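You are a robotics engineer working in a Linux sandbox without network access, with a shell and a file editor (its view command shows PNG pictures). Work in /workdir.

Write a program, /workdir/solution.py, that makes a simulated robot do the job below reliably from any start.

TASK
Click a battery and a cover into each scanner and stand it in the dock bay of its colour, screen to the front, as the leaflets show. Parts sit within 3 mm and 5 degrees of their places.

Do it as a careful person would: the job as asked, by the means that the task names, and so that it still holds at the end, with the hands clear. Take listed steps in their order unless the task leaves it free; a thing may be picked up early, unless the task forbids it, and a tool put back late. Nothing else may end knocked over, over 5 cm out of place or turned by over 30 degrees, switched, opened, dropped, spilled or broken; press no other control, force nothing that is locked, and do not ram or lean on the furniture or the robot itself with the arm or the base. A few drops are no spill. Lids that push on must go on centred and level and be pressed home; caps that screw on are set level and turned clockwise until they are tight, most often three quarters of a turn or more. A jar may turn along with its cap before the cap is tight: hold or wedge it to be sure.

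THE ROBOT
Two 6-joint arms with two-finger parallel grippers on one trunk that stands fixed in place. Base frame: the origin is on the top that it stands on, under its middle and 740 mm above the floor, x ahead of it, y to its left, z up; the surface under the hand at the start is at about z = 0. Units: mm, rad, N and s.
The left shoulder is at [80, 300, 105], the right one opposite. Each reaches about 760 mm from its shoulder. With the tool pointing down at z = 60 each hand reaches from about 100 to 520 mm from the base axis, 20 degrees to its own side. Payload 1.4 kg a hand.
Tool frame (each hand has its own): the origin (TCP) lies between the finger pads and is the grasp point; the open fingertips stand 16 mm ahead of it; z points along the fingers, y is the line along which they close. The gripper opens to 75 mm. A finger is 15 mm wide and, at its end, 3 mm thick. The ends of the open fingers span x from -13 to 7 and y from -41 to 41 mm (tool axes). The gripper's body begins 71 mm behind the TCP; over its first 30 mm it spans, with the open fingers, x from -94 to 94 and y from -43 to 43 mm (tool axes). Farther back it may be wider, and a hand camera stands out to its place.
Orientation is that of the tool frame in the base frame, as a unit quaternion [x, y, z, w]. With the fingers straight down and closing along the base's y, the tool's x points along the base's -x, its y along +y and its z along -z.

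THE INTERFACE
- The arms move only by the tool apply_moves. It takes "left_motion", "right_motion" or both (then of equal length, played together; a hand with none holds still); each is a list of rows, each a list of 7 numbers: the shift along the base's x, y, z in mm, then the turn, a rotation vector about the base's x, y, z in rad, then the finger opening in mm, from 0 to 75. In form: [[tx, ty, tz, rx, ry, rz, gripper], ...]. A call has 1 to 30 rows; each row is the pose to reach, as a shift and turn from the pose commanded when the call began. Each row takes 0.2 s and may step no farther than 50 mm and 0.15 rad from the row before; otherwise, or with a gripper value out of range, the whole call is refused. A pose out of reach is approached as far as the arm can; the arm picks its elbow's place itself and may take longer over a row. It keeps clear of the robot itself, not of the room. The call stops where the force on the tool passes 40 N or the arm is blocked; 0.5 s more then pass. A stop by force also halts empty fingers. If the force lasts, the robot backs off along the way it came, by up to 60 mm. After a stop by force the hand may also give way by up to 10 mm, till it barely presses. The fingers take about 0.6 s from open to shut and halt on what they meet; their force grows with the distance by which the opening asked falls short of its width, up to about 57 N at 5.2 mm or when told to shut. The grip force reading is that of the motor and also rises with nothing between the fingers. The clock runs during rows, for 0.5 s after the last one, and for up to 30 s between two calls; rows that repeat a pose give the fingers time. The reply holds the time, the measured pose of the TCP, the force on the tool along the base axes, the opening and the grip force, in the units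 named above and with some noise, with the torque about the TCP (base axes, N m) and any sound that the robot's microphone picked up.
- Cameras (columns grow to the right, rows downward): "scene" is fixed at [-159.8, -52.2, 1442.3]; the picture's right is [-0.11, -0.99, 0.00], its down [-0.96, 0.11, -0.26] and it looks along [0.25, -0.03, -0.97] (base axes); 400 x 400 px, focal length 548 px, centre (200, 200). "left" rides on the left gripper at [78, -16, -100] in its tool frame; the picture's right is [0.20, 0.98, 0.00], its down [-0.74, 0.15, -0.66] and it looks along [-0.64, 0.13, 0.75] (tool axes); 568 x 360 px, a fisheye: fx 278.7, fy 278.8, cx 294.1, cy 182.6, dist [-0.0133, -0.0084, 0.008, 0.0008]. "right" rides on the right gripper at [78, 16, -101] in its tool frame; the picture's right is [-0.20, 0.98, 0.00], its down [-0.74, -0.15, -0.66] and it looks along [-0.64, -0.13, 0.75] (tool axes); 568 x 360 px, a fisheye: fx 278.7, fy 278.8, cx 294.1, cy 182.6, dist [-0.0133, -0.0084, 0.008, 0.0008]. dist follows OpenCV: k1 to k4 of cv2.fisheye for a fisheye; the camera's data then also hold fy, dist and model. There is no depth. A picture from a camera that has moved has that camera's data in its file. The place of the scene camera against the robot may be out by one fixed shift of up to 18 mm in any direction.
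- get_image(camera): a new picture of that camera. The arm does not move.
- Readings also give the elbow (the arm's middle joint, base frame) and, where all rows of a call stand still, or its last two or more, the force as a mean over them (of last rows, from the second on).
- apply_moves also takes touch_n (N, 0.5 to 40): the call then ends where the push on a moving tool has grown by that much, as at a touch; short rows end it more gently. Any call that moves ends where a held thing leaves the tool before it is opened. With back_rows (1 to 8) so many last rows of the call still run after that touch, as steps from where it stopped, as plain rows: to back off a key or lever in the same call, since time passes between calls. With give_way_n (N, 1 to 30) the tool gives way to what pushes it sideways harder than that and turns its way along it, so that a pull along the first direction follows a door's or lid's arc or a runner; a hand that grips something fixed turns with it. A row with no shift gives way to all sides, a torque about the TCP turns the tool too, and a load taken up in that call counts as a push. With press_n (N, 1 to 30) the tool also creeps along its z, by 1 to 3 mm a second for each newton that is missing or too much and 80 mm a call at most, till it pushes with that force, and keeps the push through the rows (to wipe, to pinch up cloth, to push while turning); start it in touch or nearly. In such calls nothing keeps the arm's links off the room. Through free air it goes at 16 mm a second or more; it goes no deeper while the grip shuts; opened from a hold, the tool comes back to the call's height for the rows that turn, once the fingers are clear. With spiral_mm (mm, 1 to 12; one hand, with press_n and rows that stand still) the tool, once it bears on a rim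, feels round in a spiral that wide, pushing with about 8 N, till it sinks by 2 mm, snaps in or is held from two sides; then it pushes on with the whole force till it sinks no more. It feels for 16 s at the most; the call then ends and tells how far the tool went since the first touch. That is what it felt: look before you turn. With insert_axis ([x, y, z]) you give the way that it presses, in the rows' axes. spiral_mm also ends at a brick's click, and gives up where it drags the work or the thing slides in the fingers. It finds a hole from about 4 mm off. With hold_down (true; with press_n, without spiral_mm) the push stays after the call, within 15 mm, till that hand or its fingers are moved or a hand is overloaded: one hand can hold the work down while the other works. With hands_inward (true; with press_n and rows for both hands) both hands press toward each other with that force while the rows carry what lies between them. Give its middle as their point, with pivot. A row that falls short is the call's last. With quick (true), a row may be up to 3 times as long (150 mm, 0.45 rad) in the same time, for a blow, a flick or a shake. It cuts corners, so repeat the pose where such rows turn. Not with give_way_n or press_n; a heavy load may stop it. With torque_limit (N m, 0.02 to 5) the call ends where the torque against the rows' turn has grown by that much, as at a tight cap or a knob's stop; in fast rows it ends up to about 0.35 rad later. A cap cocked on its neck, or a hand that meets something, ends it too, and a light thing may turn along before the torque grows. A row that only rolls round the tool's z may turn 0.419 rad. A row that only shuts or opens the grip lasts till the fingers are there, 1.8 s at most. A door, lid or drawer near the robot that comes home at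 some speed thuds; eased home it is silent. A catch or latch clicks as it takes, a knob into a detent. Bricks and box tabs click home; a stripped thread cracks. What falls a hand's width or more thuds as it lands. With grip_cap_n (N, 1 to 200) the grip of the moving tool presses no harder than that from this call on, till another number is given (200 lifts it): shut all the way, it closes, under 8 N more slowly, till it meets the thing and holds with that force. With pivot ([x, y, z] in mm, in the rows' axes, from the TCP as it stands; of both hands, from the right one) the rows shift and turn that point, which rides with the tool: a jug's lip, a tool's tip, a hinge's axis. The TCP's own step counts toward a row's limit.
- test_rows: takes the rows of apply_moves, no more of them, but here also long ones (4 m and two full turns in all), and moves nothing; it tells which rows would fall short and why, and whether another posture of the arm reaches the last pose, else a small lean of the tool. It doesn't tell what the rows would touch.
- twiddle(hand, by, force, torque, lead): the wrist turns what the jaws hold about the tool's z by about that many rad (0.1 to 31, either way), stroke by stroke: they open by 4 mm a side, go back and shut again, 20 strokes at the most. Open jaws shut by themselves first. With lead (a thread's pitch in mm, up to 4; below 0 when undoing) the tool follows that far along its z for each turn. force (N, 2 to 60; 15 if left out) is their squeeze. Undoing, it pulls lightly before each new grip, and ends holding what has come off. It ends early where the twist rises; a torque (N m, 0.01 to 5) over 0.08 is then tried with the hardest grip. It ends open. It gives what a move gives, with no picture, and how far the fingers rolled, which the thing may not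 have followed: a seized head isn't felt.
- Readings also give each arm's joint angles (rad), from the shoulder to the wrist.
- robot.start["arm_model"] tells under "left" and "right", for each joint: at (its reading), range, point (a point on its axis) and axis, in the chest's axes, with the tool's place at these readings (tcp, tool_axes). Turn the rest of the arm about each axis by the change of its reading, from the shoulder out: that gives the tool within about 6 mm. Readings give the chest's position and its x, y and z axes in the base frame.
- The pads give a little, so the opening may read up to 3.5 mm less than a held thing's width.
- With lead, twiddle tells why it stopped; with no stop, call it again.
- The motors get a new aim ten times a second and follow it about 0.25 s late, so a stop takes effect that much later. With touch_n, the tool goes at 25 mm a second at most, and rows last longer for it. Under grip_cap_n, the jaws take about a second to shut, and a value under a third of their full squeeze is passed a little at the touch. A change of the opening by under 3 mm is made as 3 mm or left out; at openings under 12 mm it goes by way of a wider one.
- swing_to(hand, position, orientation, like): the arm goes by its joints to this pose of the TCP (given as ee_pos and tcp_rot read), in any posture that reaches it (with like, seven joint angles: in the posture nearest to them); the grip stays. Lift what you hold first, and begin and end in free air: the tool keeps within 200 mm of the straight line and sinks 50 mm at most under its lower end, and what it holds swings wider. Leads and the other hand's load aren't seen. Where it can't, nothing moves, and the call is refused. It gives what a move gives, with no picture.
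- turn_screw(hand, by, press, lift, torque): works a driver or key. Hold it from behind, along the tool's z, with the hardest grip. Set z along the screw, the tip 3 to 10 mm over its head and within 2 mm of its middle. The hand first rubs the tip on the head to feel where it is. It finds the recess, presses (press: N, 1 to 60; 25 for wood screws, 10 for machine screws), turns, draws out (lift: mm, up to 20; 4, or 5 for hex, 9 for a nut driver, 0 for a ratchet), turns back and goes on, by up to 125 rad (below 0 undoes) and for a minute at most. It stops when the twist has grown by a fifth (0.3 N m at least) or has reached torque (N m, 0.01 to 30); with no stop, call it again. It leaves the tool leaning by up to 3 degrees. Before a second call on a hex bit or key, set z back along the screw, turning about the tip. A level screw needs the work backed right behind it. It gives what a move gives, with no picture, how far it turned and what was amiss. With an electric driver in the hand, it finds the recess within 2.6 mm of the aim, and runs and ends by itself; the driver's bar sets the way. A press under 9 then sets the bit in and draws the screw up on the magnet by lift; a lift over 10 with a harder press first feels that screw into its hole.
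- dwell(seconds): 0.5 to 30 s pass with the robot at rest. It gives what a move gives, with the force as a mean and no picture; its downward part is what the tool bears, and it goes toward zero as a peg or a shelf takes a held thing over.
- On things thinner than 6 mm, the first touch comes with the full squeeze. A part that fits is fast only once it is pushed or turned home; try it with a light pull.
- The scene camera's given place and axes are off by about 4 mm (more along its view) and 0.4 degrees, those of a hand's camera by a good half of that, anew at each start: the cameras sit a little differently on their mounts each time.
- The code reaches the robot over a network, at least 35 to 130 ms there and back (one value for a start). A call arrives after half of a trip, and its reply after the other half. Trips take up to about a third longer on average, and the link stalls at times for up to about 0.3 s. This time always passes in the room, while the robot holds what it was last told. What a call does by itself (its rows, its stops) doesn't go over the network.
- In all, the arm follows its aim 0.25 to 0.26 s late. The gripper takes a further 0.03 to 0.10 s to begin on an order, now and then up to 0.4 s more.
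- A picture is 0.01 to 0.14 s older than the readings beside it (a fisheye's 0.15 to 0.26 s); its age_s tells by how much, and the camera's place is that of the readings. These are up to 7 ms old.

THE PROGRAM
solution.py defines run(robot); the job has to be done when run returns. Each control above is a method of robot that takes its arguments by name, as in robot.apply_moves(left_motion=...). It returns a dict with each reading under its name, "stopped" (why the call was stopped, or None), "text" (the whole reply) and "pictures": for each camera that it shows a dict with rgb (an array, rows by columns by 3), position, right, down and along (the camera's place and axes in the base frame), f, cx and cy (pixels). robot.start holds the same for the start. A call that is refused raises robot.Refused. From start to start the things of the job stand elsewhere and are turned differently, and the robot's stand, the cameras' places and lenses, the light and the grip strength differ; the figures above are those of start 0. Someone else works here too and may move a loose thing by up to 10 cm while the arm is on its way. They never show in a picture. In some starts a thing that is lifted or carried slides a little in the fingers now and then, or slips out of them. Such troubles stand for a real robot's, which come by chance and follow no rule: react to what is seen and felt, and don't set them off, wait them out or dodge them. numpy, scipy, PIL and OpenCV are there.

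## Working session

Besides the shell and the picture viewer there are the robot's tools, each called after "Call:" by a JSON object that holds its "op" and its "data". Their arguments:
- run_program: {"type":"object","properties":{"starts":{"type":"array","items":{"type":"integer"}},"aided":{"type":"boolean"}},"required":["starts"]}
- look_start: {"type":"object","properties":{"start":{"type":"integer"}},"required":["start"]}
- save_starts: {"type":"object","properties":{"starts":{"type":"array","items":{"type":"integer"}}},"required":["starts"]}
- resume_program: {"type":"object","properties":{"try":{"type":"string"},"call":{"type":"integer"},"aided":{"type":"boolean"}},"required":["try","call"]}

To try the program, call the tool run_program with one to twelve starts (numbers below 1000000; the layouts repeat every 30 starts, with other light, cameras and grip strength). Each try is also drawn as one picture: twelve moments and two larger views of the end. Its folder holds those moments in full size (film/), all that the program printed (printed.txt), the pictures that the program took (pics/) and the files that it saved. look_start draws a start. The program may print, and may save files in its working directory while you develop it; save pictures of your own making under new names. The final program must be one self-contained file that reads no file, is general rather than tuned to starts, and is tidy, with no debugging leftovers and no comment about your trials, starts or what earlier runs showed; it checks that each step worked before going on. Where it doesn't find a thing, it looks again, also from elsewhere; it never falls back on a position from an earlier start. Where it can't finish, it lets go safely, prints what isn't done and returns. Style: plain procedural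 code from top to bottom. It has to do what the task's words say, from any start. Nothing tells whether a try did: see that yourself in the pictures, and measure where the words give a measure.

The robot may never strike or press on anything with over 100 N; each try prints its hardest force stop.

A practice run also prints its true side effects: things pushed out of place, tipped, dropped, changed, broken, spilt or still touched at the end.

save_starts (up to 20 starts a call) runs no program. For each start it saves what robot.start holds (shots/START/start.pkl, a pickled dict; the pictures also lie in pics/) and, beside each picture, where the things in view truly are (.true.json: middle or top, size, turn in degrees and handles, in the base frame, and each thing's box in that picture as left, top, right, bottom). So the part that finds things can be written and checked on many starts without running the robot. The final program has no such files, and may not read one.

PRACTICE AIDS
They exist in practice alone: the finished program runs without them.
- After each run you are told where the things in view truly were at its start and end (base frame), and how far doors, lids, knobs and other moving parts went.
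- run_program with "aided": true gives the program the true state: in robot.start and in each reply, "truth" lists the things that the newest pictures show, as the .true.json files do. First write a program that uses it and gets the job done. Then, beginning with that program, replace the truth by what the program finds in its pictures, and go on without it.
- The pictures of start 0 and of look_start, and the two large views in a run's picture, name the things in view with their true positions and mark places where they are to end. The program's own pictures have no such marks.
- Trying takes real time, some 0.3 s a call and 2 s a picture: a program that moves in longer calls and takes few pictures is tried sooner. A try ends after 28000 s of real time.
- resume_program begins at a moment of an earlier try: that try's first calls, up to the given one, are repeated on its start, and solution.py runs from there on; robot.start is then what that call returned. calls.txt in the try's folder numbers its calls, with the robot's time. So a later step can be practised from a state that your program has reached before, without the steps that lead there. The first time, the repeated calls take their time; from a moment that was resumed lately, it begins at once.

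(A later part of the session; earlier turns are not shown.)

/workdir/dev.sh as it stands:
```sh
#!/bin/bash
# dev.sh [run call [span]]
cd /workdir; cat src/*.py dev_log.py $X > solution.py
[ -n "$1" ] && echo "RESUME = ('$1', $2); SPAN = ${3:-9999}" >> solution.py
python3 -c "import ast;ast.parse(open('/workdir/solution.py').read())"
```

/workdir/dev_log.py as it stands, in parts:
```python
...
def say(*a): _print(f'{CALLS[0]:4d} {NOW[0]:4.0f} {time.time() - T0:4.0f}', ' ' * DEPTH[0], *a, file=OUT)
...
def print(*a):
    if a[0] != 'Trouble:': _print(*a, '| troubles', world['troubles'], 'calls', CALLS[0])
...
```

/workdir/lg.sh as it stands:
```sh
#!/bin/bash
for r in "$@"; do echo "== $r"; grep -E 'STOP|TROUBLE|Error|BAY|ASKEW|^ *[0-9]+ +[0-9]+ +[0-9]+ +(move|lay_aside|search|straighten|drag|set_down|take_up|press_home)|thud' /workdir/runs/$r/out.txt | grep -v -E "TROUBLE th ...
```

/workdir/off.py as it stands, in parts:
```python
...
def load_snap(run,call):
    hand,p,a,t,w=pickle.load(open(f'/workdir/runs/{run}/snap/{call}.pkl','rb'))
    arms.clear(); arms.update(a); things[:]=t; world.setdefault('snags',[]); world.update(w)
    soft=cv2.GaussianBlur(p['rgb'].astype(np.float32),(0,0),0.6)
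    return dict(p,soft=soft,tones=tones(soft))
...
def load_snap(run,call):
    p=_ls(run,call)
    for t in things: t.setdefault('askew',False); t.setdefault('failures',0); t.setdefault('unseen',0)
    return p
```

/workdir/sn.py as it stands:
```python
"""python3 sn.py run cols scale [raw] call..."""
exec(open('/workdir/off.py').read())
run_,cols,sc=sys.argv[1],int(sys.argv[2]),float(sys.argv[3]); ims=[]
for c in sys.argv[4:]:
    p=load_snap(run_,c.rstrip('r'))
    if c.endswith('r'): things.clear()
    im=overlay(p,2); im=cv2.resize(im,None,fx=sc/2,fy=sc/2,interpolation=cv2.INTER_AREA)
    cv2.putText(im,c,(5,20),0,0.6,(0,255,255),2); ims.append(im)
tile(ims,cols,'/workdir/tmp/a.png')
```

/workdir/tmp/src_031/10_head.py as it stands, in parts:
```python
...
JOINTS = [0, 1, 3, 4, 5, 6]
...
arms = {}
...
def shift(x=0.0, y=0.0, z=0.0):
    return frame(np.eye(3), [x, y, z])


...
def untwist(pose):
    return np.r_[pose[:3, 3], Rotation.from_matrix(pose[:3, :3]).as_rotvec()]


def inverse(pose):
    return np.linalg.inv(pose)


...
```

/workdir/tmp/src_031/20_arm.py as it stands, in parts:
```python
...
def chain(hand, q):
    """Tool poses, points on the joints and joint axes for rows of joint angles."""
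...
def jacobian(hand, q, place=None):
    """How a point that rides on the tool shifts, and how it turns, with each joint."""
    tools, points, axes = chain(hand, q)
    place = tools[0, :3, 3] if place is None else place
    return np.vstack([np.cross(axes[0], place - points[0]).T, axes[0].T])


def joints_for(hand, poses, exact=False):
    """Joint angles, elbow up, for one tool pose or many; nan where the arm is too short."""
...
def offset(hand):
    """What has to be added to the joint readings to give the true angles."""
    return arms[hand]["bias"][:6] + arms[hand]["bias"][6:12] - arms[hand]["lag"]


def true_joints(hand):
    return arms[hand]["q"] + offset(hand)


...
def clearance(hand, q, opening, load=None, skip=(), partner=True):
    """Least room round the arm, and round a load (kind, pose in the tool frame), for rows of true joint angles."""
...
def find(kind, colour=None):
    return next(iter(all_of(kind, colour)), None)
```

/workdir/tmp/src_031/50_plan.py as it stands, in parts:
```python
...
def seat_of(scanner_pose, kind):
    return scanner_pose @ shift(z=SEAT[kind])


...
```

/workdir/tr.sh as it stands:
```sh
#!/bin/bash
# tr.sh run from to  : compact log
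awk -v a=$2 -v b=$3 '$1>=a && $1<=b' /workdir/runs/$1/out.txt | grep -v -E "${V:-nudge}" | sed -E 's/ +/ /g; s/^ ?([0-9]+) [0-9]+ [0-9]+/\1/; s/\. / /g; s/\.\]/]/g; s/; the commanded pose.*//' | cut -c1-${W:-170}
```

```bash
cd /workdir && cat src/*.py > tmp/all.py; python3 -m pyflakes tmp/all.py 2>&1 | head; python3 -m black --version 2>&1 | head -1; awk 'length>120' tmp/all.py | wc -l; awk 'length>130' tmp/all.py | wc -l; python3 - <<'EOF'
import ast,re
s=open('/workdir/tmp/all.py').read(); t=ast.parse(s)
names=[n.name for n in t.body if isinstance(n,ast.FunctionDef)]
print('unused',[n for n in names if len(re.findall(r'\b'+n+r'\b',s))<2])
print('nodoc',[n.name for n in t.body if isinstance(n,ast.FunctionDef) and not ast.get_docstring(n)])
EOF
```

```text
python3.13: No module named pyflakes
python3.13: No module named black
47
18
unused []
nodoc ['turn', 'frame', 'shift', 'flat', 'yaw_of', 'twist', 'untwist', 'inverse', 'apply', 'apart', 'set_up_arm', 'read_pose', 'read_joints', 'true_joints', 'tool_pose', 'block_distance', 'line_distance', 'trunk_distance', 'load_of', 'checked', 'swing', 'accepted', 'run_along', 'set_fingers', 'all_of', 'find', 'prism', 'box', 'shape', 'shape_of', 'bay_x', 'camera_pose', 'eye_pose', 'in_picture', 'sample', 'take_picture', 'slot_of', 'new_thing', 'forget', 'correct', 'try_fit', 'convincing', 'check_hold', 'look_around', 'seat_of', 'docking_hand', 'table_spots', 'go_to', 'let_go', 'pick_up', 'put_down', 'lower_in_bay', 'expect_in_bay', 'work', 'run']
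```

Call:
{"op": "run_program", "data": {"starts": [71,72,73,74,75,79,82,86,87,89,92,95], "aided": true}}

```text
start 71: the program ran to its end; ended at 823 s after 761 calls; force stops 0; side effects: none; picture: runs/032_start71/film.png
truly, at the start (base frame, mm): parcel scanner middle [287.0, 89.0, 14.0], turned -95.0 degrees; parcel scanner middle [253.0, -98.0, 14.0], turned -86.0 degrees; parcel scanner middle [253.0, 203.0, 14.0], turned -108.0 degrees; parcel scanner middle [283.0, 0.0, 14.0], turned -84.0 degrees; scanner battery middle [262.0, 303.0, 9.0], turned -78.0 degrees; battery cover middle [243.0, -190.0, 7.0], turned -81.0 degrees; scanner battery middle [255.0, 398.0, 9.0], turned -80.0 degrees; battery cover middle [256.0, -300.0, 7.0], turned -86.0 degrees; scanner battery middle [407.0, 273.0, 9.0], turned -85.0 degrees; battery cover middle [347.0, -205.0, 7.0], turned -55.0 degrees; scanner battery middle [422.0, 436.0, 9.0], turned -159.0 degrees; battery cover middle [371.0, -355.0, 7.0], turned 162.0 degrees; leaflet middle [602.0, 277.0, 133.0], turned -88.0 degrees; leaflet middle [605.0, -185.0, 133.0], turned -92.0 degrees; trial parcel middle [795.0, 348.0, 25.0], turned 98.0 degrees
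truly, at the end (base frame, mm): parcel scanner middle [461.0, 168.0, 87.0], turned 90.0 degrees; parcel scanner middle [460.0, 81.0, 87.0], turned 90.0 degrees; parcel scanner middle [461.0, -5.0, 87.0], turned 90.0 degrees; parcel scanner middle [462.0, -93.0, 87.0], turned 90.0 degrees; battery cover middle [474.0, -93.0, 87.0], turned 90.0 degrees; battery cover middle [472.0, -5.0, 87.0], turned 90.0 degrees; battery cover middle [471.0, 81.0, 87.0], turned 90.0 degrees; battery cover middle [472.0, 168.0, 87.0], turned 90.0 degrees; leaflet middle [602.0, 277.0, 133.0], turned -88.0 degrees; leaflet middle [605.0, -185.0, 133.0], turned -92.0 degrees
All four scanners stand in their bays. | troubles 0 calls 761

start 72: the program ran to its end; ended at 815 s after 715 calls; force stops 0; side effects: none; picture: runs/032_start72/film.png
truly, at the start (base frame, mm): parcel scanner middle [240.0, 174.0, 14.0], turned -89.0 degrees; parcel scanner middle [312.0, -24.0, 14.0], turned -85.0 degrees; parcel scanner middle [291.0, 267.0, 14.0], turned 91.0 degrees; parcel scanner middle [253.0, 74.0, 14.0], turned -81.0 degrees; scanner battery middle [199.0, 409.0, 9.0], turned -90.0 degrees; battery cover middle [141.0, -25.0, 7.0], turned -114.0 degrees; scanner battery middle [195.0, 493.0, 9.0], turned -85.0 degrees; battery cover middle [209.0, -194.0, 7.0], turned -85.0 degrees; scanner battery middle [243.0, 343.0, 9.0], turned -87.0 degrees; battery cover middle [330.0, -110.0, 7.0], turned -103.0 degrees; scanner battery middle [308.0, 478.0, 9.0], turned -57.0 degrees; battery cover middle [364.0, -232.0, 7.0], turned -84.0 degrees; leaflet middle [604.0, 373.0, 133.0], turned -90.0 degrees; leaflet middle [604.0, -97.0, 133.0], turned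 -90.0 degrees; trial parcel middle [805.0, -367.0, 80.0], turned 84.0 degrees; trial parcel middle [805.0, -362.0, 30.0], turned 95.0 degrees
truly, at the end (base frame, mm): parcel scanner middle [461.0, 269.0, 87.0], turned 90.0 degrees; parcel scanner middle [460.0, 181.0, 87.0], turned 90.0 degrees; parcel scanner middle [460.0, 94.0, 87.0], turned 90.0 degrees; parcel scanner middle [460.0, 7.0, 87.0], turned 90.0 degrees; battery cover middle [472.0, 7.0, 87.0], turned 90.0 degrees; battery cover middle [471.0, 182.0, 87.0], turned 90.0 degrees; battery cover middle [472.0, 269.0, 87.0], turned 90.0 degrees; battery cover middle [471.0, 94.0, 87.0], turned 90.0 degrees; leaflet middle [604.0, 373.0, 133.0], turned -90.0 degrees; leaflet middle [604.0, -97.0, 133.0], turned -90.0 degrees
All four scanners stand in their bays. | troubles 1 calls 715

start 73: the program ran to its end; ended at 739 s after 697 calls; force stops 0; side effects: none; picture: runs/032_start73/film.png
truly, at the start (base frame, mm): parcel scanner middle [321.0, -26.0, 14.0], turned -97.0 degrees; parcel scanner middle [250.0, -201.0, 14.0], turned -98.0 degrees; parcel scanner middle [235.0, 74.0, 14.0], turned -103.0 degrees; parcel scanner middle [325.0, -114.0, 14.0], turned -91.0 degrees; scanner battery middle [253.0, 171.0, 9.0], turned -71.0 degrees; battery cover middle [237.0, -296.0, 7.0], turned -78.0 degrees; scanner battery middle [161.0, 177.0, 9.0], turned -66.0 degrees; battery cover middle [373.0, -496.0, 7.0], turned -91.0 degrees; scanner battery middle [445.0, 236.0, 9.0], turned -119.0 degrees; battery cover middle [357.0, -300.0, 7.0], turned -60.0 degrees; scanner battery middle [340.0, 220.0, 9.0], turned -114.0 degrees; battery cover middle [386.0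, -401.0, 7.0], turned -71.0 degrees; leaflet middle [608.0, -301.0, 133.0], turned -91.0 degrees; leaflet middle [606.0, 197.0, 133.0], turned -90.0 degrees; trial parcel middle [795.0, 248.0, 25.0], turned 98.0 degrees; trial parcel middle [795.0, -402.0, 23.0], turned 83.0 degrees
truly, at the end (base frame, mm): parcel scanner middle [462.0, 68.0, 87.0], turned 90.0 degrees; parcel scanner middle [461.0, -18.0, 87.0], turned 90.0 degrees; parcel scanner middle [460.0, -105.0, 87.0], turned 90.0 degrees; parcel scanner middle [461.0, -193.0, 87.0], turned 90.0 degrees; battery cover middle [472.0, -193.0, 87.0], turned 90.0 degrees; battery cover middle [471.0, -105.0, 87.0], turned 90.0 degrees; battery cover middle [473.0, 68.0, 87.0], turned 90.0 degrees; battery cover middle [472.0, -18.0, 87.0], turned 90.0 degrees; leaflet middle [608.0, -301.0, 133.0], turned -91.0 degrees; leaflet middle [606.0, 197.0, 133.0], turned -90.0 degrees
All four scanners stand in their bays. | troubles 1 calls 697

start 74: the program ran to its end; ended at 822 s after 730 calls; force stops 0; side effects: none; picture: runs/032_start74/film.png
truly, at the start (base frame, mm): parcel scanner middle [263.0, 94.0, 14.0], turned 79.0 degrees; parcel scanner middle [263.0, -110.0, 14.0], turned -88.0 degrees; parcel scanner middle [304.0, 205.0, 14.0], turned -96.0 degrees; parcel scanner middle [291.0, 3.0, 14.0], turned -87.0 degrees; scanner battery middle [145.0, 230.0, 9.0], turned -118.0 degrees; battery cover middle [176.0, -199.0, 7.0], turned -124.0 degrees; scanner battery middle [254.0, 397.0, 9.0], turned -124.0 degrees; battery cover middle [231.0, -340.0, 7.0], turned -59.0 degrees; scanner battery middle [355.0, 295.0, 9.0], turned -90.0 degrees; battery cover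 middle [440.0, -241.0, 7.0], turned -109.0 degrees; scanner battery middle [445.0, 397.0, 9.0], turned -87.0 degrees; battery cover middle [305.0, -215.0, 7.0], turned -178.0 degrees; leaflet middle [604.0, 273.0, 133.0], turned -90.0 degrees; leaflet middle [604.0, -197.0, 133.0], turned -90.0 degrees; trial parcel middle [795.0, 348.0, 25.0], turned 98.0 degrees
truly, at the end (base frame, mm): parcel scanner middle [460.0, 169.0, 87.0], turned 90.0 degrees; parcel scanner middle [460.0, 81.0, 87.0], turned 90.0 degrees; parcel scanner middle [460.0, -5.0, 87.0], turned 90.0 degrees; parcel scanner middle [291.0, 3.0, 14.0], turned -87.0 degrees; scanner battery middle [483.0, 497.0, 9.0], turned 173.0 degrees; battery cover middle [472.0, -5.0, 87.0], turned 90.0 degrees; battery cover middle [472.0, 81.0, 87.0], turned 90.0 degrees; battery cover middle [440.0, -241.0, 7.0], turned -109.0 degrees; battery cover middle [471.0, 169.0, 87.0], turned -90.0 degrees; leaflet middle [604.0, -197.0, 133.0], turned -90.0 degrees; leaflet middle [606.0, 273.0, 133.0], turned -90.0 degrees
DEV ABORT

start 75: the program ran to its end; ended at 800 s after 746 calls; force stops 0; side effects: none; picture: runs/032_start75/film.png
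truly, at the start (base frame, mm): parcel scanner middle [227.0, 29.0, 14.0], turned -101.0 degrees; parcel scanner middle [227.0, -141.0, 14.0], turned -84.0 degrees; parcel scanner middle [266.0, 136.0, 14.0], turned -83.0 degrees; parcel scanner middle [245.0, -60.0, 14.0], turned -88.0 degrees; battery cover middle [202.0, -261.0, 7.0], turned 134.0 degrees; scanner battery middle [212.0, 342.0, 9.0], turned -80.0 degrees; battery cover middle [211.0, -361.0, 7.0], turned -83.0 degrees; scanner battery middle [271.0, 248.0, 9.0], turned 83.0 degrees; battery cover middle [350.0, -246.0, 7.0], turned -112.0 degrees; scanner battery middle [364.0, 321.0, 9.0], turned -73.0 degrees; battery cover middle [379.0, -377.0, 7.0], turned -108.0 degrees; leaflet middle [557.0, -254.0, 133.0], turned -89.0 degrees; leaflet middle [558.0, 209.0, 133.0], turned -91.0 degrees; trial parcel middle [745.0, 298.0, 25.0], turned 98.0 degrees; trial parcel middle [745.0, -352.0, 23.0], turned 83.0 degrees; trial parcel middle [755.0, -512.0, 30.0], turned 95.0 degrees
truly, at the end (base frame, mm): parcel scanner middle [410.0, 119.0, 87.0], turned 90.0 degrees; parcel scanner middle [410.0, 32.0, 87.0], turned 90.0 degrees; parcel scanner middle [410.0, -55.0, 87.0], turned 90.0 degrees; parcel scanner middle [411.0, -143.0, 87.0], turned 90.0 degrees; battery cover middle [422.0, 32.0, 87.0], turned -90.0 degrees; battery cover middle [421.0, 119.0, 87.0], turned 90.0 degrees; battery cover middle [421.0, -55.0, 87.0], turned -90.0 degrees; battery cover middle [422.0, -143.0, 87.0], turned -90.0 degrees; leaflet middle [557.0, -254.0, 133.0], turned -89.0 degrees; leaflet middle [558.0, 209.0, 133.0], turned -91.0 degrees
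All four scanners stand in their bays. | troubles 0 calls 746

start 79: the program ran to its end; ended at 817 s after 726 calls; force stops 0; side effects: none; picture: runs/032_start79/film.png
truly, at the start (base frame, mm): parcel scanner middle [265.0, 181.0, 14.0], turned -89.0 degrees; parcel scanner middle [317.0, -19.0, 14.0], turned -82.0 degrees; parcel scanner middle [255.0, 263.0, 14.0], turned -88.0 degrees; parcel scanner middle [313.0, 74.0, 14.0], turned -94.0 degrees; scanner battery middle [257.0, 382.0, 9.0], turned -62.0 degrees; battery cover middle [172.0, -60.0, 7.0], turned -112.0 degrees; scanner battery middle [208.0, 474.0, 9.0], turned -114.0 degrees; battery cover middle [149.0, -188.0, 7.0], turned 42.0 degrees; scanner battery middle [446.0, 422.0, 9.0], turned -68.0 degrees; battery cover middle [330.0, -122.0, 7.0], turned -87.0 degrees; scanner battery middle [348.0, 372.0, 9.0], turned -59.0 degrees; battery cover middle [333.0, -213.0, 7.0], turned -63.0 degrees; leaflet middle [602.0, 367.0, 133.0], turned -88.0 degrees; leaflet middle [602.0, -154.0, 133.0], turned -93.0 degrees; trial parcel middle [795.0, -202.0, 23.0], turned 83.0 degrees; trial parcel middle [795.0, 448.0, 25.0], turned 98.0 degrees
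truly, at the end (base frame, mm): parcel scanner middle [462.0, 269.0, 87.0], turned 90.0 degrees; parcel scanner middle [462.0, 182.0, 87.0], turned 90.0 degrees; parcel scanner middle [460.0, 94.0, 87.0], turned 90.0 degrees; parcel scanner middle [461.0, 7.0, 87.0], turned 90.0 degrees; battery cover middle [473.0, 269.0, 87.0], turned -90.0 degrees; battery cover middle [472.0, 7.0, 87.0], turned -90.0 degrees; battery cover middle [473.0, 182.0, 87.0], turned 90.0 degrees; battery cover middle [471.0, 94.0, 87.0], turned 90.0 degrees; leaflet middle [602.0, 367.0, 133.0], turned -88.0 degrees; leaflet middle [602.0, -154.0, 133.0], turned -93.0 degrees
All four scanners stand in their bays. | troubles 0 calls 726

start 82: the program ran to its end; ended at 804 s after 715 calls; force stops 1, the hardest at 40 N; side effects: none; picture: runs/032_start82/film.png
truly, at the start (base frame, mm): parcel scanner middle [282.0, -33.0, 14.0], turned -91.0 degrees; parcel scanner middle [245.0, -216.0, 14.0], turned -71.0 degrees; parcel scanner middle [235.0, 60.0, 14.0], turned -97.0 degrees; parcel scanner middle [303.0, -113.0, 14.0], turned -95.0 degrees; scanner battery middle [241.0, 188.0, 9.0], turned 81.0 degrees; battery cover middle [186.0, -316.0, 7.0], turned -87.0 degrees; scanner battery middle [121.0, 170.0, 9.0], turned -58.0 degrees; battery cover middle [265.0, -464.0, 7.0], turned -112.0 degrees; scanner battery middle [385.0, 159.0, 9.0], turned -123.0 degrees; battery cover middle [387.0, -325.0, 7.0], turned -93.0 degrees; scanner battery middle [361.0, 232.0, 9.0], turned -80.0 degrees; battery cover middle [381.0, -433.0, 7.0], turned 29.0 degrees; leaflet middle [609.0, -287.0, 133.0], turned -92.0 degrees; leaflet middle [605.0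, 163.0, 133.0], turned -89.0 degrees; trial parcel middle [803.0, 406.0, 88.0], turned 97.0 degrees; trial parcel middle [805.0, 408.0, 120.0], turned 81.0 degrees
truly, at the end (base frame, mm): parcel scanner middle [460.0, 68.0, 87.0], turned 90.0 degrees; parcel scanner middle [460.0, -18.0, 87.0], turned 90.0 degrees; parcel scanner middle [460.0, -105.0, 87.0], turned 90.0 degrees; parcel scanner middle [460.0, -193.0, 87.0], turned 90.0 degrees; battery cover middle [471.0, -193.0, 87.0], turned -90.0 degrees; battery cover middle [472.0, -105.0, 87.0], turned 90.0 degrees; battery cover middle [472.0, 68.0, 87.0], turned 90.0 degrees; battery cover middle [471.0, -18.0, 87.0], turned -90.0 degrees; leaflet middle [609.0, -287.0, 133.0], turned -92.0 degrees; leaflet middle [605.0, 163.0, 133.0], turned -89.0 degrees
All four scanners stand in their bays. | troubles 0 calls 715

start 86: the program ran to its end; ended at 811 s after 755 calls; force stops 0; side effects: none; picture: runs/032_start86/film.png
truly, at the start (base frame, mm): parcel scanner middle [241.0, 17.0, 14.0], turned -89.0 degrees; parcel scanner middle [247.0, -172.0, 14.0], turned -86.0 degrees; parcel scanner middle [309.0, 122.0, 14.0], turned -93.0 degrees; parcel scanner middle [266.0, -85.0, 14.0], turned -97.0 degrees; scanner battery middle [218.0, 217.0, 9.0], turned -100.0 degrees; battery cover middle [255.0, -251.0, 7.0], turned -91.0 degrees; scanner battery middle [355.0, 392.0, 9.0], turned 148.0 degrees; battery cover middle [235.0, -383.0, 7.0], turned -72.0 degrees; scanner battery middle [425.0, 233.0, 9.0], turned 107.0 degrees; battery cover middle [368.0, -270.0, 7.0], turned -113.0 degrees; scanner battery middle [314.0, 238.0, 9.0], turned -57.0 degrees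; battery cover middle [340.0, -392.0, 7.0], turned -76.0 degrees; leaflet middle [604.0, 223.0, 133.0], turned -90.0 degrees; leaflet middle [614.0, -259.0, 133.0], turned -90.0 degrees; trial parcel middle [795.0, 298.0, 25.0], turned 98.0 degrees; trial parcel middle [795.0, -352.0, 23.0], turned 83.0 degrees
truly, at the end (base frame, mm): parcel scanner middle [461.0, 118.0, 87.0], turned 90.0 degrees; parcel scanner middle [461.0, 31.0, 87.0], turned 90.0 degrees; parcel scanner middle [462.0, -55.0, 87.0], turned 90.0 degrees; parcel scanner middle [461.0, -143.0, 87.0], turned 90.0 degrees; battery cover middle [473.0, -55.0, 87.0], turned 90.0 degrees; battery cover middle [472.0, 31.0, 87.0], turned 90.0 degrees; battery cover middle [472.0, 118.0, 87.0], turned 90.0 degrees; battery cover middle [472.0, -143.0, 87.0], turned 90.0 degrees; leaflet middle [604.0, 223.0, 133.0], turned -90.0 degrees; leaflet middle [614.0, -259.0, 133.0], turned -90.0 degrees
All four scanners stand in their bays. | troubles 3 calls 755

start 87: the program ran to its end; ended at 804 s after 784 calls; force stops 0; side effects: none; picture: runs/032_start87/film.png
truly, at the start (base frame, mm): parcel scanner middle [318.0, -63.0, 14.0], turned -94.0 degrees; parcel scanner middle [316.0, -265.0, 14.0], turned -78.0 degrees; parcel scanner middle [260.0, 38.0, 14.0], turned -94.0 degrees; parcel scanner middle [316.0, -167.0, 14.0], turned -93.0 degrees; scanner battery middle [128.0, 48.0, 9.0], turned -57.0 degrees; battery cover middle [176.0, -238.0, 7.0], turned -105.0 degrees; scanner battery middle [268.0, 135.0, 9.0], turned -102.0 degrees; battery cover middle [232.0, -444.0, 7.0], turned -69.0 degrees; scanner battery middle [401.0, 130.0, 9.0], turned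 -93.0 degrees; battery cover middle [336.0, -358.0, 7.0], turned -89.0 degrees; scanner battery middle [339.0, 248.0, 9.0], turned 100.0 degrees; battery cover middle [338.0, -444.0, 7.0], turned -52.0 degrees; leaflet middle [604.0, -347.0, 133.0], turned -90.0 degrees; leaflet middle [595.0, 135.0, 133.0], turned -86.0 degrees; trial parcel middle [805.0, 358.0, 120.0], turned 81.0 degrees; trial parcel middle [795.0, -452.0, 23.0], turned 83.0 degrees
truly, at the end (base frame, mm): parcel scanner middle [462.0, 18.0, 87.0], turned 90.0 degrees; parcel scanner middle [461.0, -68.0, 87.0], turned 90.0 degrees; parcel scanner middle [460.0, -156.0, 87.0], turned 90.0 degrees; parcel scanner middle [460.0, -242.0, 87.0], turned 90.0 degrees; battery cover middle [471.0, -242.0, 87.0], turned 90.0 degrees; battery cover middle [473.0, 18.0, 87.0], turned 90.0 degrees; battery cover middle [472.0, -156.0, 87.0], turned 90.0 degrees; battery cover middle [472.0, -68.0, 87.0], turned 90.0 degrees; leaflet middle [604.0, -347.0, 133.0], turned -90.0 degrees; leaflet middle [595.0, 135.0, 133.0], turned -86.0 degrees
All four scanners stand in their bays. | troubles 1 calls 784

start 89: the program ran to its end; ended at 926 s after 869 calls; force stops 0; side effects: none; picture: runs/032_start89/film.png
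truly, at the start (base frame, mm): parcel scanner middle [311.0, 168.0, 14.0], turned -87.0 degrees; parcel scanner middle [259.0, -20.0, 14.0], turned -106.0 degrees; parcel scanner middle [228.0, 270.0, 14.0], turned -93.0 degrees; parcel scanner middle [310.0, 84.0, 14.0], turned -94.0 degrees; scanner battery middle [171.0, 351.0, 9.0], turned 116.0 degrees; battery cover middle [232.0, -126.0, 7.0], turned -93.0 degrees; scanner battery middle [264.0, 412.0, 9.0], turned 50.0 degrees; battery cover middle [98.0, -128.0, 7.0], turned -117.0 degrees; scanner battery middle [428.0, 399.0, 9.0], turned -127.0 degrees; battery cover middle [386.0, -111.0, 7.0], turned -87.0 degrees; scanner battery middle [438.0, 484.0, 9.0], turned -74.0 degrees; battery cover middle [426.0, -242.0, 7.0], turned -59.0 degrees; leaflet middle [607.0, 401.0, 133.0], turned -91.0 degrees; leaflet middle [600.0, -91.0, 133.0], turned -92.0 degrees; trial parcel middle [805.0, -367.0, 80.0], turned 84.0 degrees; trial parcel middle [805.0, -362.0, 30.0], turned 95.0 degrees
truly, at the end (base frame, mm): parcel scanner middle [462.0, 268.0, 87.0], turned 91.0 degrees; parcel scanner middle [460.0, 181.0, 87.0], turned 91.0 degrees; parcel scanner middle [461.0, 94.0, 87.0], turned 90.0 degrees; parcel scanner middle [461.0, 7.0, 87.0], turned 90.0 degrees; battery cover middle [471.0, 182.0, 87.0], turned 91.0 degrees; battery cover middle [473.0, 268.0, 87.0], turned -89.0 degrees; battery cover middle [472.0, 94.0, 87.0], turned 90.0 degrees; battery cover middle [472.0, 7.0, 87.0], turned -90.0 degrees; leaflet middle [607.0, 401.0, 133.0], turned -91.0 degrees; leaflet middle [600.0, -91.0, 133.0], turned -92.0 degrees
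All four scanners stand in their bays. | troubles 1 calls 869

start 92: the program ran to its end; ended at 901 s after 781 calls; force stops 0; side effects: none; picture: runs/032_start92/film.png
truly, at the start (base frame, mm): parcel scanner middle [261.0, -62.0, 14.0], turned -86.0 degrees; parcel scanner middle [322.0, -273.0, 14.0], turned -96.0 degrees; parcel scanner middle [274.0, 42.0, 14.0], turned -82.0 degrees; parcel scanner middle [318.0, -186.0, 14.0], turned -90.0 degrees; scanner battery middle [228.0, 131.0, 9.0], turned -49.0 degrees; battery cover middle [161.0, -327.0, 7.0], turned -95.0 degrees; scanner battery middle [183.0, 226.0, 9.0], turned -116.0 degrees; battery cover middle [151.0, -419.0, 7.0], turned -121.0 degrees; scanner battery middle [455.0, 185.0, 9.0], turned -86.0 degrees; battery cover middle [266.0, -356.0, 7.0], turned -80.0 degrees; scanner battery middle [445.0, 247.0, 9.0], turned -110.0 degrees; battery cover middle [348.0, -465.0, 7.0], turned -31.0 degrees; leaflet middle [604.0, -347.0, 133.0], turned -90.0 degrees; leaflet middle [603.0, 118.0, 133.0], turned -89.0 degrees; trial parcel middle [795.0, -452.0, 23.0], turned 83.0 degrees
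truly, at the end (base frame, mm): parcel scanner middle [462.0, 18.0, 87.0], turned 90.0 degrees; parcel scanner middle [461.0, -68.0, 87.0], turned 90.0 degrees; parcel scanner middle [460.0, -155.0, 87.0], turned 90.0 degrees; parcel scanner middle [461.0, -243.0, 87.0], turned 90.0 degrees; battery cover middle [472.0, -243.0, 87.0], turned -90.0 degrees; battery cover middle [472.0, -155.0, 87.0], turned 90.0 degrees; battery cover middle [472.0, -68.0, 87.0], turned 90.0 degrees; battery cover middle [473.0, 18.0, 87.0], turned -90.0 degrees; leaflet middle [604.0, -347.0, 133.0], turned -90.0 degrees; leaflet middle [603.0, 118.0, 133.0], turned -89.0 degrees
All four scanners stand in their bays. | troubles 0 calls 781

start 95: the program ran to its end; ended at 803 s after 771 calls; force stops 0; side effects: none; picture: runs/032_start95/film.png
truly, at the start (base frame, mm): parcel scanner middle [320.0, -12.0, 14.0], turned -97.0 degrees; parcel scanner middle [290.0, -205.0, 14.0], turned -87.0 degrees; parcel scanner middle [320.0, 96.0, 14.0], turned 98.0 degrees; parcel scanner middle [327.0, -120.0, 14.0], turned -85.0 degrees; scanner battery middle [189.0, 160.0, 9.0], turned -84.0 degrees; battery cover middle [197.0, -291.0, 7.0], turned -90.0 degrees; scanner battery middle [244.0, 273.0, 9.0], turned -88.0 degrees; battery cover middle [247.0, -431.0, 7.0], turned -72.0 degrees; scanner battery middle [278.0, 195.0, 9.0], turned -90.0 degrees; battery cover middle [324.0, -309.0, 7.0], turned -95.0 degrees; scanner battery middle [370.0, 238.0, 9.0], turned 155.0 degrees; battery cover middle [363.0, -399.0, 7.0], turned -78.0 degrees; leaflet middle [612.0, -325.0, 133.0], turned -90.0 degrees; leaflet middle [604.0, 173.0, 133.0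], turned -90.0 degrees; trial parcel middle [803.0, 406.0, 88.0], turned 97.0 degrees; trial parcel middle [795.0, -402.0, 23.0], turned 83.0 degrees
truly, at the end (base frame, mm): parcel scanner middle [461.0, 68.0, 87.0], turned 90.0 degrees; parcel scanner middle [461.0, -18.0, 87.0], turned 90.0 degrees; parcel scanner middle [460.0, -105.0, 87.0], turned 90.0 degrees; parcel scanner middle [461.0, -192.0, 87.0], turned 90.0 degrees; battery cover middle [472.0, -192.0, 87.0], turned 90.0 degrees; battery cover middle [472.0, -18.0, 87.0], turned 90.0 degrees; battery cover middle [472.0, 68.0, 87.0], turned 90.0 degrees; battery cover middle [471.0, -105.0, 87.0], turned 90.0 degrees; leaflet middle [612.0, -325.0, 133.0], turned -90.0 degrees; leaflet middle [604.0, 173.0, 133.0], turned -90.0 degrees
All four scanners stand in their bays. | troubles 4 calls 771
```

```bash
cd /workdir && V='BAY|move |search fn None' N=12 W=120 ./lg.sh 032_start{72,73,74,82,86,87,89,95}; grep -m3 -A3 "drag\|TROUBLE" runs/032_start74/out.txt | cut -c1-200 | head -20
```

```text
== 032_start72
634 STOP stopped in row 15 (right hand): the held thing left the tool
636 search fn [218 23 0]
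All four scanners stand in their bays. | troubles 1 calls 715
== 032_start73
40 TROUBLE the battery is not where it was
All four scanners stand in their bays. | troubles 1 calls 697
== 032_start74
245 STOP stopped in row 5 (left hand): the held thing left the tool
248 search fn [256 399 0]
643 STOP stopped in row 16 (left hand): the held thing left the tool
643 SOUND heard: thud
645 search fn [460 243 0]
658 drag battery[486 498]
658 TROUBLE the battery is out of reach
660 drag battery[486 498]
660 TROUBLE the battery is out of reach
662 drag battery[486 498]
662 TROUBLE the battery is out of reach
664 drag battery[486 498]
DEV ABORT
== 032_start82
568 STOP stopped in row 5 (left hand): the force on the tool passed its limit at 40 N (the readings are from after the s
All four scanners stand in their bays. | troubles 0 calls 715
== 032_start86
316 TROUBLE the scanner has moved
513 straighten greenscanner[448 -56]
641 TROUBLE the scanner is not seen in the fingers
647 TROUBLE the scanner is not seen in the fingers
650 set_down left
678 search fn [228 16 0]
All four scanners stand in their bays. | troubles 3 calls 755
== 032_start87
157 STOP stopped in row 7 (right hand): the held thing left the tool
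159 search fn [256 -32 0]
744 straighten bluescanner[ 448 -244]
All four scanners stand in their bays. | troubles 1 calls 784
== 032_start89
246 STOP stopped in row 5 (left hand): the held thing left the tool
248 search fn [438 485 0]
All four scanners stand in their bays. | troubles 1 calls 869
== 032_start95
42 TROUBLE the left arm is held up
49 TROUBLE the left arm is held up
59 TROUBLE the left arm is held up
68 TROUBLE the left arm is held up
All four scanners stand in their bays. | troubles 4 calls 771
 245  287  323    TROUBLE the move was stopped: the battery slipped out of the fingers
 245  287  323    truth s(460,169,87 90/90) s(261,-81,14 -90/0) s(304,205,14 -96/0) s(291,3,14 -87/0) b(145,230,9 -118/0) c(176,-199,7 -124/0) b(273,404,9 -101/0) c(231,-340,7 -59/0) b(465,169,87 91/9
 245  287  323  recover
 248  290  325  search fn [256. 399.   0.]
--
 643  720  798      TROUBLE the move was stopped: the battery slipped out of the fingers
 643  720  798      truth s(460,169,87 90/90) s(460,81,87 90/90) s(460,-5,87 90/90) s(291,3,14 -87/0) b(491,459,25 138/81) c(472,-5,87 90/90) b(465,81,87 90/90) c(472,81,87 90/90) b(465,169,87 91/90) 
 643  720  798  recover
 645  722  799  search fn [460. 243.   0.]
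--
 658  744  823   drag battery[486. 498.]
 658  744  823    TROUBLE the battery is out of reach
 658  744  823    truth s(460,169,87 90/90) s(460,81,87 90/90) s(460,-5,87 90/90) s(291,3,14 -87/0) b(483,497,9 173/0) c(472,-5,87 90/90) b(465,81,87 90/90) c(472,81,87 90/90) b(465,169,87 91/90) c(44
 658  744  823  recover
```

```bash
cd /workdir && W=130 ./tr.sh 032_start74 628 658; grep -n "^ *64[0-4]" runs/032_start74/calls.txt | cut -c1-400; echo; V=xx W=140 ./tr.sh 032_start95 28 75 | grep -v "truth\|survey"
```

```text
630 survey left 7 -> 7 B missing 0
630 servo left battery[147 232] fn 3
631 look battery[147 232] q0.96 s1.00 change [ 0 -0 0.4 -0 -0 -0.1] 
633 look battery[146 232] q0.93 s1.00 change [-0 -0.5 0.5 -0.1 0 -0.1] 
635 servo left battery[146 232] fn 1.5
636 look battery[146 232] q0.99 s1.00 change [ 0.1 -2.4 1 -0.4 0 -0.3] 
636 close_on left battery[146 232] 36
639 hold True 0.95 gap 35.1 change [ 0.2 0.4 0.6 0 -0 -0 ]
639 put_down left [290 210 0]
639 go_to left [294 213 65] [.]
639 park right
643 STOP stopped in row 16 (left hand): the held thing left the tool
643 SOUND heard: thud
643 TROUBLE the move was stopped: the battery slipped out of the fingers
643 truth s(460,169,87 90/90) s(460,81,87 90/90) s(460,-5,87 90/90) s(291,3,14 -87/0) b(491,459,25 138/81) c(472,-5,87 90/90) b(46
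643 recover
645 search fn [460 243 0]
649 survey left 6 -> 6 D missing 1
652 survey left 6 -> 6 Db missing 1
655 survey left 6 -> 6 D missing 1
658 survey left 6 -> 7 DB missing 0
658 fetch battery bluescanner[292 5]
658 drag battery[486 498]
658 TROUBLE the battery is out of reach
658 truth s(460,169,87 90/90) s(460,81,87 90/90) s(460,-5,87 90/90) s(291,3,14 -87/0) b(483,497,9 173/0) c(472,-5,87 90/90) b(465,
658 recover
640:640 712.6 s test_rows
641:641 715.6 s apply_moves
642:642 715.8 s test_rows
643:643 719.9 s apply_moves
644:644 721.0 s apply_moves

30 nudge 2.3 -> 0.6 in 3
31 look battery[371 238] q0.90 s1.00 change [ 0.7 0.2 -0.2 0 -0.1 -0.1] 
31 close_on left battery[371 238] 36
34 hold True 0.92 gap 35.0 change [ 0.2 -0 -0.1 -0.4 -0 0 ]
34 fit_part left battery[369 239] redscanner[322 -11]
34 go_to left [320 -11 74]
34 park right
38 servo left redscanner[322 -11] fn 3
39 hold True 0.89 0.90 gap 35.0 change [ 0 -0 -0.1 -0.1 0 0 ]
39 look redscanner[322 -12] q1.00 s0.52 change [ 2.5 -1.2 1.2 0.1 -0.3 0 ] REL [ 0.8 0.7 35.5 -0.8 0.8 -0.5] F [-0.3 0 0.6]
41 servo left redscanner[322 -12] fn 0.7
42 hold True 0.92 gap 35.0 change [ 0.1 0 0.1 0.2 -0 -0.1]
42 look redscanner[322 -12] q0.99 s0.53 change [ 1.6 0.2 1.6 0.2 -0.3 -0.1] REL [-0.3 4.1 12.9 -0.2 0.8 0.2] F [ 2.7 -2.8 -0.3]
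42 TROUBLE the left arm is held up
42 recover
45 fit_part left battery[331 -18] redscanner[322 -12]
45 go_to left [320 -12 74]
48 servo left redscanner[322 -12] fn 3
49 hold True 0.89 0.91 gap 35.0 change [-0.1 -0 -0.1 -0.2 0 0.1]
49 look redscanner[321 -12] q1.00 s0.52 change [ 1.7 -2 1.8 -0.1 -0.2 -0.2] REL [-1.7 2.8 33.2 -0.8 1.1 0.4] F [ 1.7 -0.9 -1.9]
49 TROUBLE the left arm is held up
49 recover
52 fit_part left battery[329 -18] redscanner[321 -12]
52 go_to left [320 -12 74]
55 servo left redscanner[321 -12] fn 3
56 hold True 0.78 0.79 gap 35.0 change [ 0.1 0 -0 0.1 -0 0.1]
56 look redscanner[321 -13] q1.00 s0.51 change [ 2.4 -0 1 0.1 -0.3 -0.1] REL [ 1.6 6.3 31.3 0.2 0.3 0.2] F [ 3.7 -3.2 0 ]
59 TROUBLE the left arm is held up
59 recover
62 fit_part left battery[328 -19] redscanner[321 -13]
62 go_to left [320 -12 74]
65 servo left redscanner[321 -13] fn 3
66 hold True 0.79 0.80 gap 35.0 change [-0 0 0 0 -0 0]
66 look redscanner[321 -13] q0.91 s0.46 change [ 1.1 0.2 1 0.1 -0.2 -0.1] REL [ 5.2 8.6 37.5 1.3 -0.8 0.1] F [ 3.1 -2.7 1.5]
68 TROUBLE the left arm is held up
68 recover
71 fit_part left battery[330 -21] redscanner[321 -13]
71 go_to left [319 -13 74]
73 servo left redscanner[321 -13] fn 3
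74 hold True 0.85 0.86 gap 35.0 change [-0.1 0.1 0.2 0.3 0 -0.1]
74 look redscanner[321 -13] q0.99 s0.51 change [-0.5 -1.6 -0.4 -0.2 0.1 -0 ] REL [ 1.7 4.2 36.1 0.6 -0.1 -0.1] F [ 3.2 -2.8 -1 ]
```

```bash
cd /workdir && cat > tmp/q1.py <<'EOF'
exec(open('/workdir/off.py').read())
import os
for c in range(34,90):
    if os.path.exists(f'runs/032_start95/snap/{c}.pkl'):
        p=load_snap('032_start95',c); a=arms['left']
        print(c,p['hand'],a['q'],(a['play']*1000).round(),offset('left').round(3),a['force'],clearance('left',true_joints('left'),36,skip=[find('scanner','red')]).round())
print(arms['left']['range'].T)
EOF
python3 tmp/q1.py; V=xx W=140 ./tr.sh 032_start95 74 92 | grep -v "truth\|survey\|hold"; python3 sn.py 032_start95 2 1 42r 66r
```

```text
34 left [ 0.32  0.18  1.88  1.11  1.57 -1.69] [  1. -14. -18.  15.  -1.  12.] [ 0.   -0.   -0.01 -0.01  0.01  0.01] [ 0.4  0.7 -2.8] [58.]
39 left [0.8  0.73 1.03 1.42 1.56 0.66] [  6.   1.  75. -50.  -4.  10.] [-0.   -0.   -0.01 -0.02  0.01  0.01] [-0.3  0.   0.6] [70.]
42 left [0.79 0.73 1.12 1.33 1.57 0.67] [ -4. -48.  67. -40.  -6.   9.] [-0.   -0.   -0.01 -0.01  0.01  0.01] [ 2.7 -2.8 -0.3] [56.]
49 left [0.8  0.73 1.04 1.42 1.56 0.66] [  6. -46.  61. -14. -18. -15.] [-0.   -0.   -0.01 -0.01  0.01  0.01] [ 1.7 -0.9 -1.9] [70.]
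56 left [0.8  0.73 1.05 1.39 1.56 0.66] [  8. -50.  58. -26. -16.  12.] [-0.   -0.   -0.01 -0.02  0.01  0.01] [ 3.7 -3.2  0. ] [65.]
66 left [0.8  0.71 1.04 1.38 1.56 0.66] [  7. -32.  59. -17. -12.  -7.] [-0.   -0.   -0.01 -0.02  0.01  0.01] [ 3.1 -2.7  1.5] [67.]
74 left [0.8  0.71 1.06 1.39 1.56 0.66] [  8. -31.  45.   7. -11.  -1.] [-0.    0.   -0.01 -0.02  0.01  0.01] [ 3.2 -2.8 -1. ] [69.]
77 left [0.8  0.71 1.09 1.38 1.55 0.66] [  4. -36.  20. -13. -23.  -0.] [-0.    0.   -0.01 -0.01  0.01  0.01] [ 0.5 -0.1 -2.3] [66.]
79 left [0.8  0.71 1.07 1.38 1.55 0.66] [  3. -46.  28. -18. -14.  -0.] [-0.    0.   -0.01 -0.01  0.01  0.01] [-0.6  0.4 -2.3] [67.]
82 left [0.8  0.7  1.09 1.37 1.56 0.66] [  1. -26.  46.  -5.  -6.  -0.] [-0.    0.   -0.01 -0.01  0.01  0.01] [ 2.  -1.  -0.1] [68.]
85 left [0.8  0.7  1.13 1.3  1.57 0.67] [  5. -20.  48. -12.   9.  10.] [-0.    0.   -0.01 -0.01  0.01  0.01] [ 1.5 -1.1  0.6] [60.]
[[-2.58 -1.54  0.03 -1.54  0.03 -2.06]
 [ 3.02  2.06  3.05  1.54  3.11  2.06]]
74 look redscanner[321 -13] q0.99 s0.51 change [-0.5 -1.6 -0.4 -0.2 0.1 -0 ] REL [ 1.7 4.2 36.1 0.6 -0.1 -0.1] F [ 3.2 -2.8 -1 ]
76 nudge 4.6 -> 1.4 in 2
77 look redscanner[321 -13] q1.00 s0.53 change [ 1.9 1.9 1.1 0.3 -0.3 -0 ] REL [-2.5 -3.1 28.5 -1.3 0.7 -0 ] F [ 0.5 -0.1 -2.3]
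78 nudge 3.7 -> 1.8 in 1
79 look redscanner[321 -13] q1.00 s0.52 change [-0.7 -0.9 -0.1 -0.1 0.1 -0 ] REL [ 1.8 2.4 31.3 -0.2 -0.2 -0 ] F [-0.6 0.4 -2.3]
81 nudge 3.0 -> 0.8 in 2
82 look redscanner[321 -13] q1.00 s0.51 change [ 0.2 0 0 -0 -0 0 ] REL [-0.5 -0.5 31.9 -0.4 0 -0 ] F [ 2 -1 -0.1]
84 servo left redscanner[321 -13] fn 0.7
85 look redscanner[321 -13] q0.92 s0.54 change [ 0.3 0.3 0.2 0 -0.1 -0.1] REL [ 2.7 8.1 20.7 1.7 -0.4 0.2] F [ 1.5 -1.1 0.6]
```

```bash
cd /workdir && cat > dev_x.py <<'EOF'


_command = command
def command(hand, aims, plan=None):
    a = arms[hand]; before = a['q'] + a['play']
    r = _command(hand, aims, plan)
    say('CMD', hand, len(aims), 'aim', (np.array(aims)[-1] * 1000).round(), 'q', (a['q'] * 1000).round(), 'play', (a['play'] * 1000).round(), 'J', np.round(np.array(r[hand + '_joint angles'])[JOINTS] * 1000), a['force'])
    return r
EOF
X=dev_x.py ./dev.sh 032_start95 34 6
```

```text
(no output)
```

Call:
{"op": "resume_program", "data": {"try": "032_start95", "call": 34, "aided": true}}

```text
start 95: the program ran to its end; ended at 63 s after 14 calls; force stops 0; side effects: scan battery3 is still touched; picture: runs/033_start95/film.png
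truly, at the start (base frame, mm): parcel scanner middle [320.0, -12.0, 14.0], turned -97.0 degrees; parcel scanner middle [290.0, -205.0, 14.0], turned -87.0 degrees; parcel scanner middle [320.0, 96.0, 14.0], turned 98.0 degrees; parcel scanner middle [327.0, -120.0, 14.0], turned -85.0 degrees; scanner battery middle [189.0, 160.0, 9.0], turned -84.0 degrees; battery cover middle [197.0, -291.0, 7.0], turned -90.0 degrees; scanner battery middle [244.0, 273.0, 9.0], turned -88.0 degrees; battery cover middle [247.0, -431.0, 7.0], turned -72.0 degrees; scanner battery middle [278.0, 195.0, 9.0], turned -90.0 degrees; battery cover middle [324.0, -309.0, 7.0], turned -95.0 degrees; scanner battery middle [370.0, 238.0, 9.0], turned 155.0 degrees; battery cover middle [363.0, -399.0, 7.0], turned -78.0 degrees; leaflet middle [612.0, -325.0, 133.0], turned -90.0 degrees; leaflet middle [604.0, 173.0, 133.0], turned -90.0 degrees; trial parcel middle [803.0, 406.0, 88.0], turned 97.0 degrees; trial parcel middle [795.0, -402.0, 23.0], turned 83.0 degrees
truly, at the end (base frame, mm): parcel scanner middle [320.0, -12.0, 14.0], turned -97.0 degrees; parcel scanner middle [290.0, -205.0, 14.0], turned -87.0 degrees; parcel scanner middle [320.0, 96.0, 14.0], turned 98.0 degrees; parcel scanner middle [327.0, -120.0, 14.0], turned -85.0 degrees; scanner battery middle [189.0, 160.0, 9.0], turned -84.0 degrees; battery cover middle [197.0, -291.0, 7.0], turned -90.0 degrees; scanner battery middle [244.0, 273.0, 9.0], turned -88.0 degrees; battery cover middle [247.0, -431.0, 7.0], turned -72.0 degrees; scanner battery middle [278.0, 195.0, 9.0], turned -90.0 degrees; battery cover middle [324.0, -309.0, 7.0], turned -95.0 degrees; scanner battery middle [333.0, -20.0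, 82.0], turned -98.0 degrees; battery cover middle [363.0, -399.0, 7.0], turned -78.0 degrees; leaflet middle [604.0, 173.0, 133.0], turned -90.0 degrees; leaflet middle [612.0, -325.0, 133.0], turned -90.0 degrees
DEV ABORT
```

```bash
cd /workdir && grep "CMD\|SOUND\|TROUB" runs/033_start95/out.txt | sed -E 's/ +/ /g; s/\. / /g' | cut -c1-220
```

```text
 37 49 27 CMD right 9 aim [ -93 -245 1863 1370 1547 -16.] q [ -85 -237 1851 1384 1554 -6.] play [ -6 -14 14 -14 -11 -11.] J [ -84 -237 1852 1382 1555 -5.] [ 2.3 -0.1 1.7]
 39 54 32 CMD left 22 aim [ 803 716 1106 1365 1554 670.] q [ 803 725 1035 1419 1559 654.] play [ 6 4 70 -46 -5 11.] J [ 803 726 1035 1419 1559 654.] [-0.7 1.3 0.2]
 41 56 34 CMD left 3 aim [ 808 730 1048 1408 1554 665.] q [ 802 736 988 1437 1559 658.] play [ 6 -6 60 -29 -6 7.] J [ 803 737 988 1438 1559 658.] [-3.7 4.2 -2.7]
 42 57 35 CMD left 5 aim [ 791 678 1186 1285 1571 675.] q [ 794 725 1119 1327 1574 664.] play [ -3 -45 67 -40 3 11.] J [ 794 724 1119 1328 1574 665.] [ 3.3 -4.2 -0.2]
 43 57 36 TROUBLE the left arm is held up
 44 58 37 CMD right 2 aim [ -91 -251 1865 1370 1543 -17.] q [ -85 -239 1854 1383 1554 -7.] play [ -7 -12 11 -13 -11 -10.] J [ -84 -239 1854 1382 1553 -7.] [1.7 0.9 1.7]
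 45 60 38 CMD left 3 aim [ 791 712 1133 1315 1577 675.] q [ 793 726 1090 1334 1576 665.] play [ -2 -15 43 -20 2 11.] J [ 792 728 1089 1335 1574 665.] [-3.1 2.4 -3.2]
 46 60 39 CMD left 2 aim [ 791 712 1133 1315 1577 675.] q [ 792 726 1090 1336 1574 664.] play [ -1 -15 43 -21 3 11.] J [ 792 728 1089 1337 1574 665.] [-2.2 0.8 -1.7]
 47 61 40 CMD left 2 aim [ 791 712 1104 1324 1577 675.] q [ 792 729 1059 1348 1573 668.] play [ -1 -16 45 -24 4 7.] J [ 792 728 1059 1347 1574 668.] [-2.5 2.5 -2.4]
 48 63 41 CMD left 5 aim [ 792 756 912 1498 1579 650.] q [ 793 765 853 1525 1575 657.] play [ -1 5 44 -15 4 -8.] J [ 792 763 855 1522 1574 656.] [-4.6 3.9 -2.5]
```

```bash
cd /workdir && cat > tmp/q1.py <<'EOF'
exec(open('/workdir/off.py').read())
p=load_snap('032_start95',34); a=arms['left']; part=a['held']; sc=find('scanner','red')
g=shift(z=34)@seat_of(sc['pose'],'battery')@inverse(part['grip'])
print(g[:3,3],(joints_for('left',g,exact=True)-offset('left'))*1000, joints_for('left',g)*1000)
for q in ([803,716,1106,1365,1554,670],[803,725,1035,1419,1559,654],[802,736,988,1437,1559,658],[794,725,1119,1327,1574,664],[791,678,1186,1285,1571,675]):
    t=chain('left',np.array(q)/1000+offset('left'))[0][0]; print(q,t[:3,3],untwist(t@inverse(g))[3:]*57)
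print(jacobian('left',np.array(q)/1000)); print(a['point'])
EOF
python3 tmp/q1.py
```

```text
[320.47 -11.25  73.65] [ 792.93  704.68 1082.95 1385.06 1560.5   654.34] [ 793.52  703.87 1068.98 1371.96 1568.29  667.24]
[803, 716, 1106, 1365, 1554, 670] [315.79 -14.64  63.75] [0.34 0.83 0.32]
[803, 725, 1035, 1419, 1559, 654] [318.67 -15.65  77.36] [ 0.2   0.31 -0.59]
[802, 736, 988, 1437, 1559, 658] [322.94 -19.68  83.85] [-0.54 -0.4  -0.31]
[794, 725, 1119, 1327, 1574, 664] [324.91 -13.67  55.5 ] [ 0.47 -0.62  0.49]
[791, 678, 1186, 1285, 1571, 675] [322.39 -10.6   57.84] [-0.55 -1.37  1.29]
[[-304.66  -33.61 -178.26 -168.82  118.16   -5.11]
 [-262.69   33.99  180.25  170.7   117.14  -43.71]
 [  -0.   -381.34 -215.73   36.1   -27.44   -0.21]
 [   0.      0.71    0.71    0.71    0.7     0.  ]
 [   0.      0.7     0.7     0.7    -0.71   -0.01]
 [  -1.      0.     -0.     -0.     -0.01    1.  ]]
[[ 60.  300.   64.1]
 [ 80.  299.8 105. ]
 [192.1 298.8 344.1]
 [444.1 296.4 353.6]
 [482.8 296.1 279.2]
 [442.9 296.  244.3]]
```

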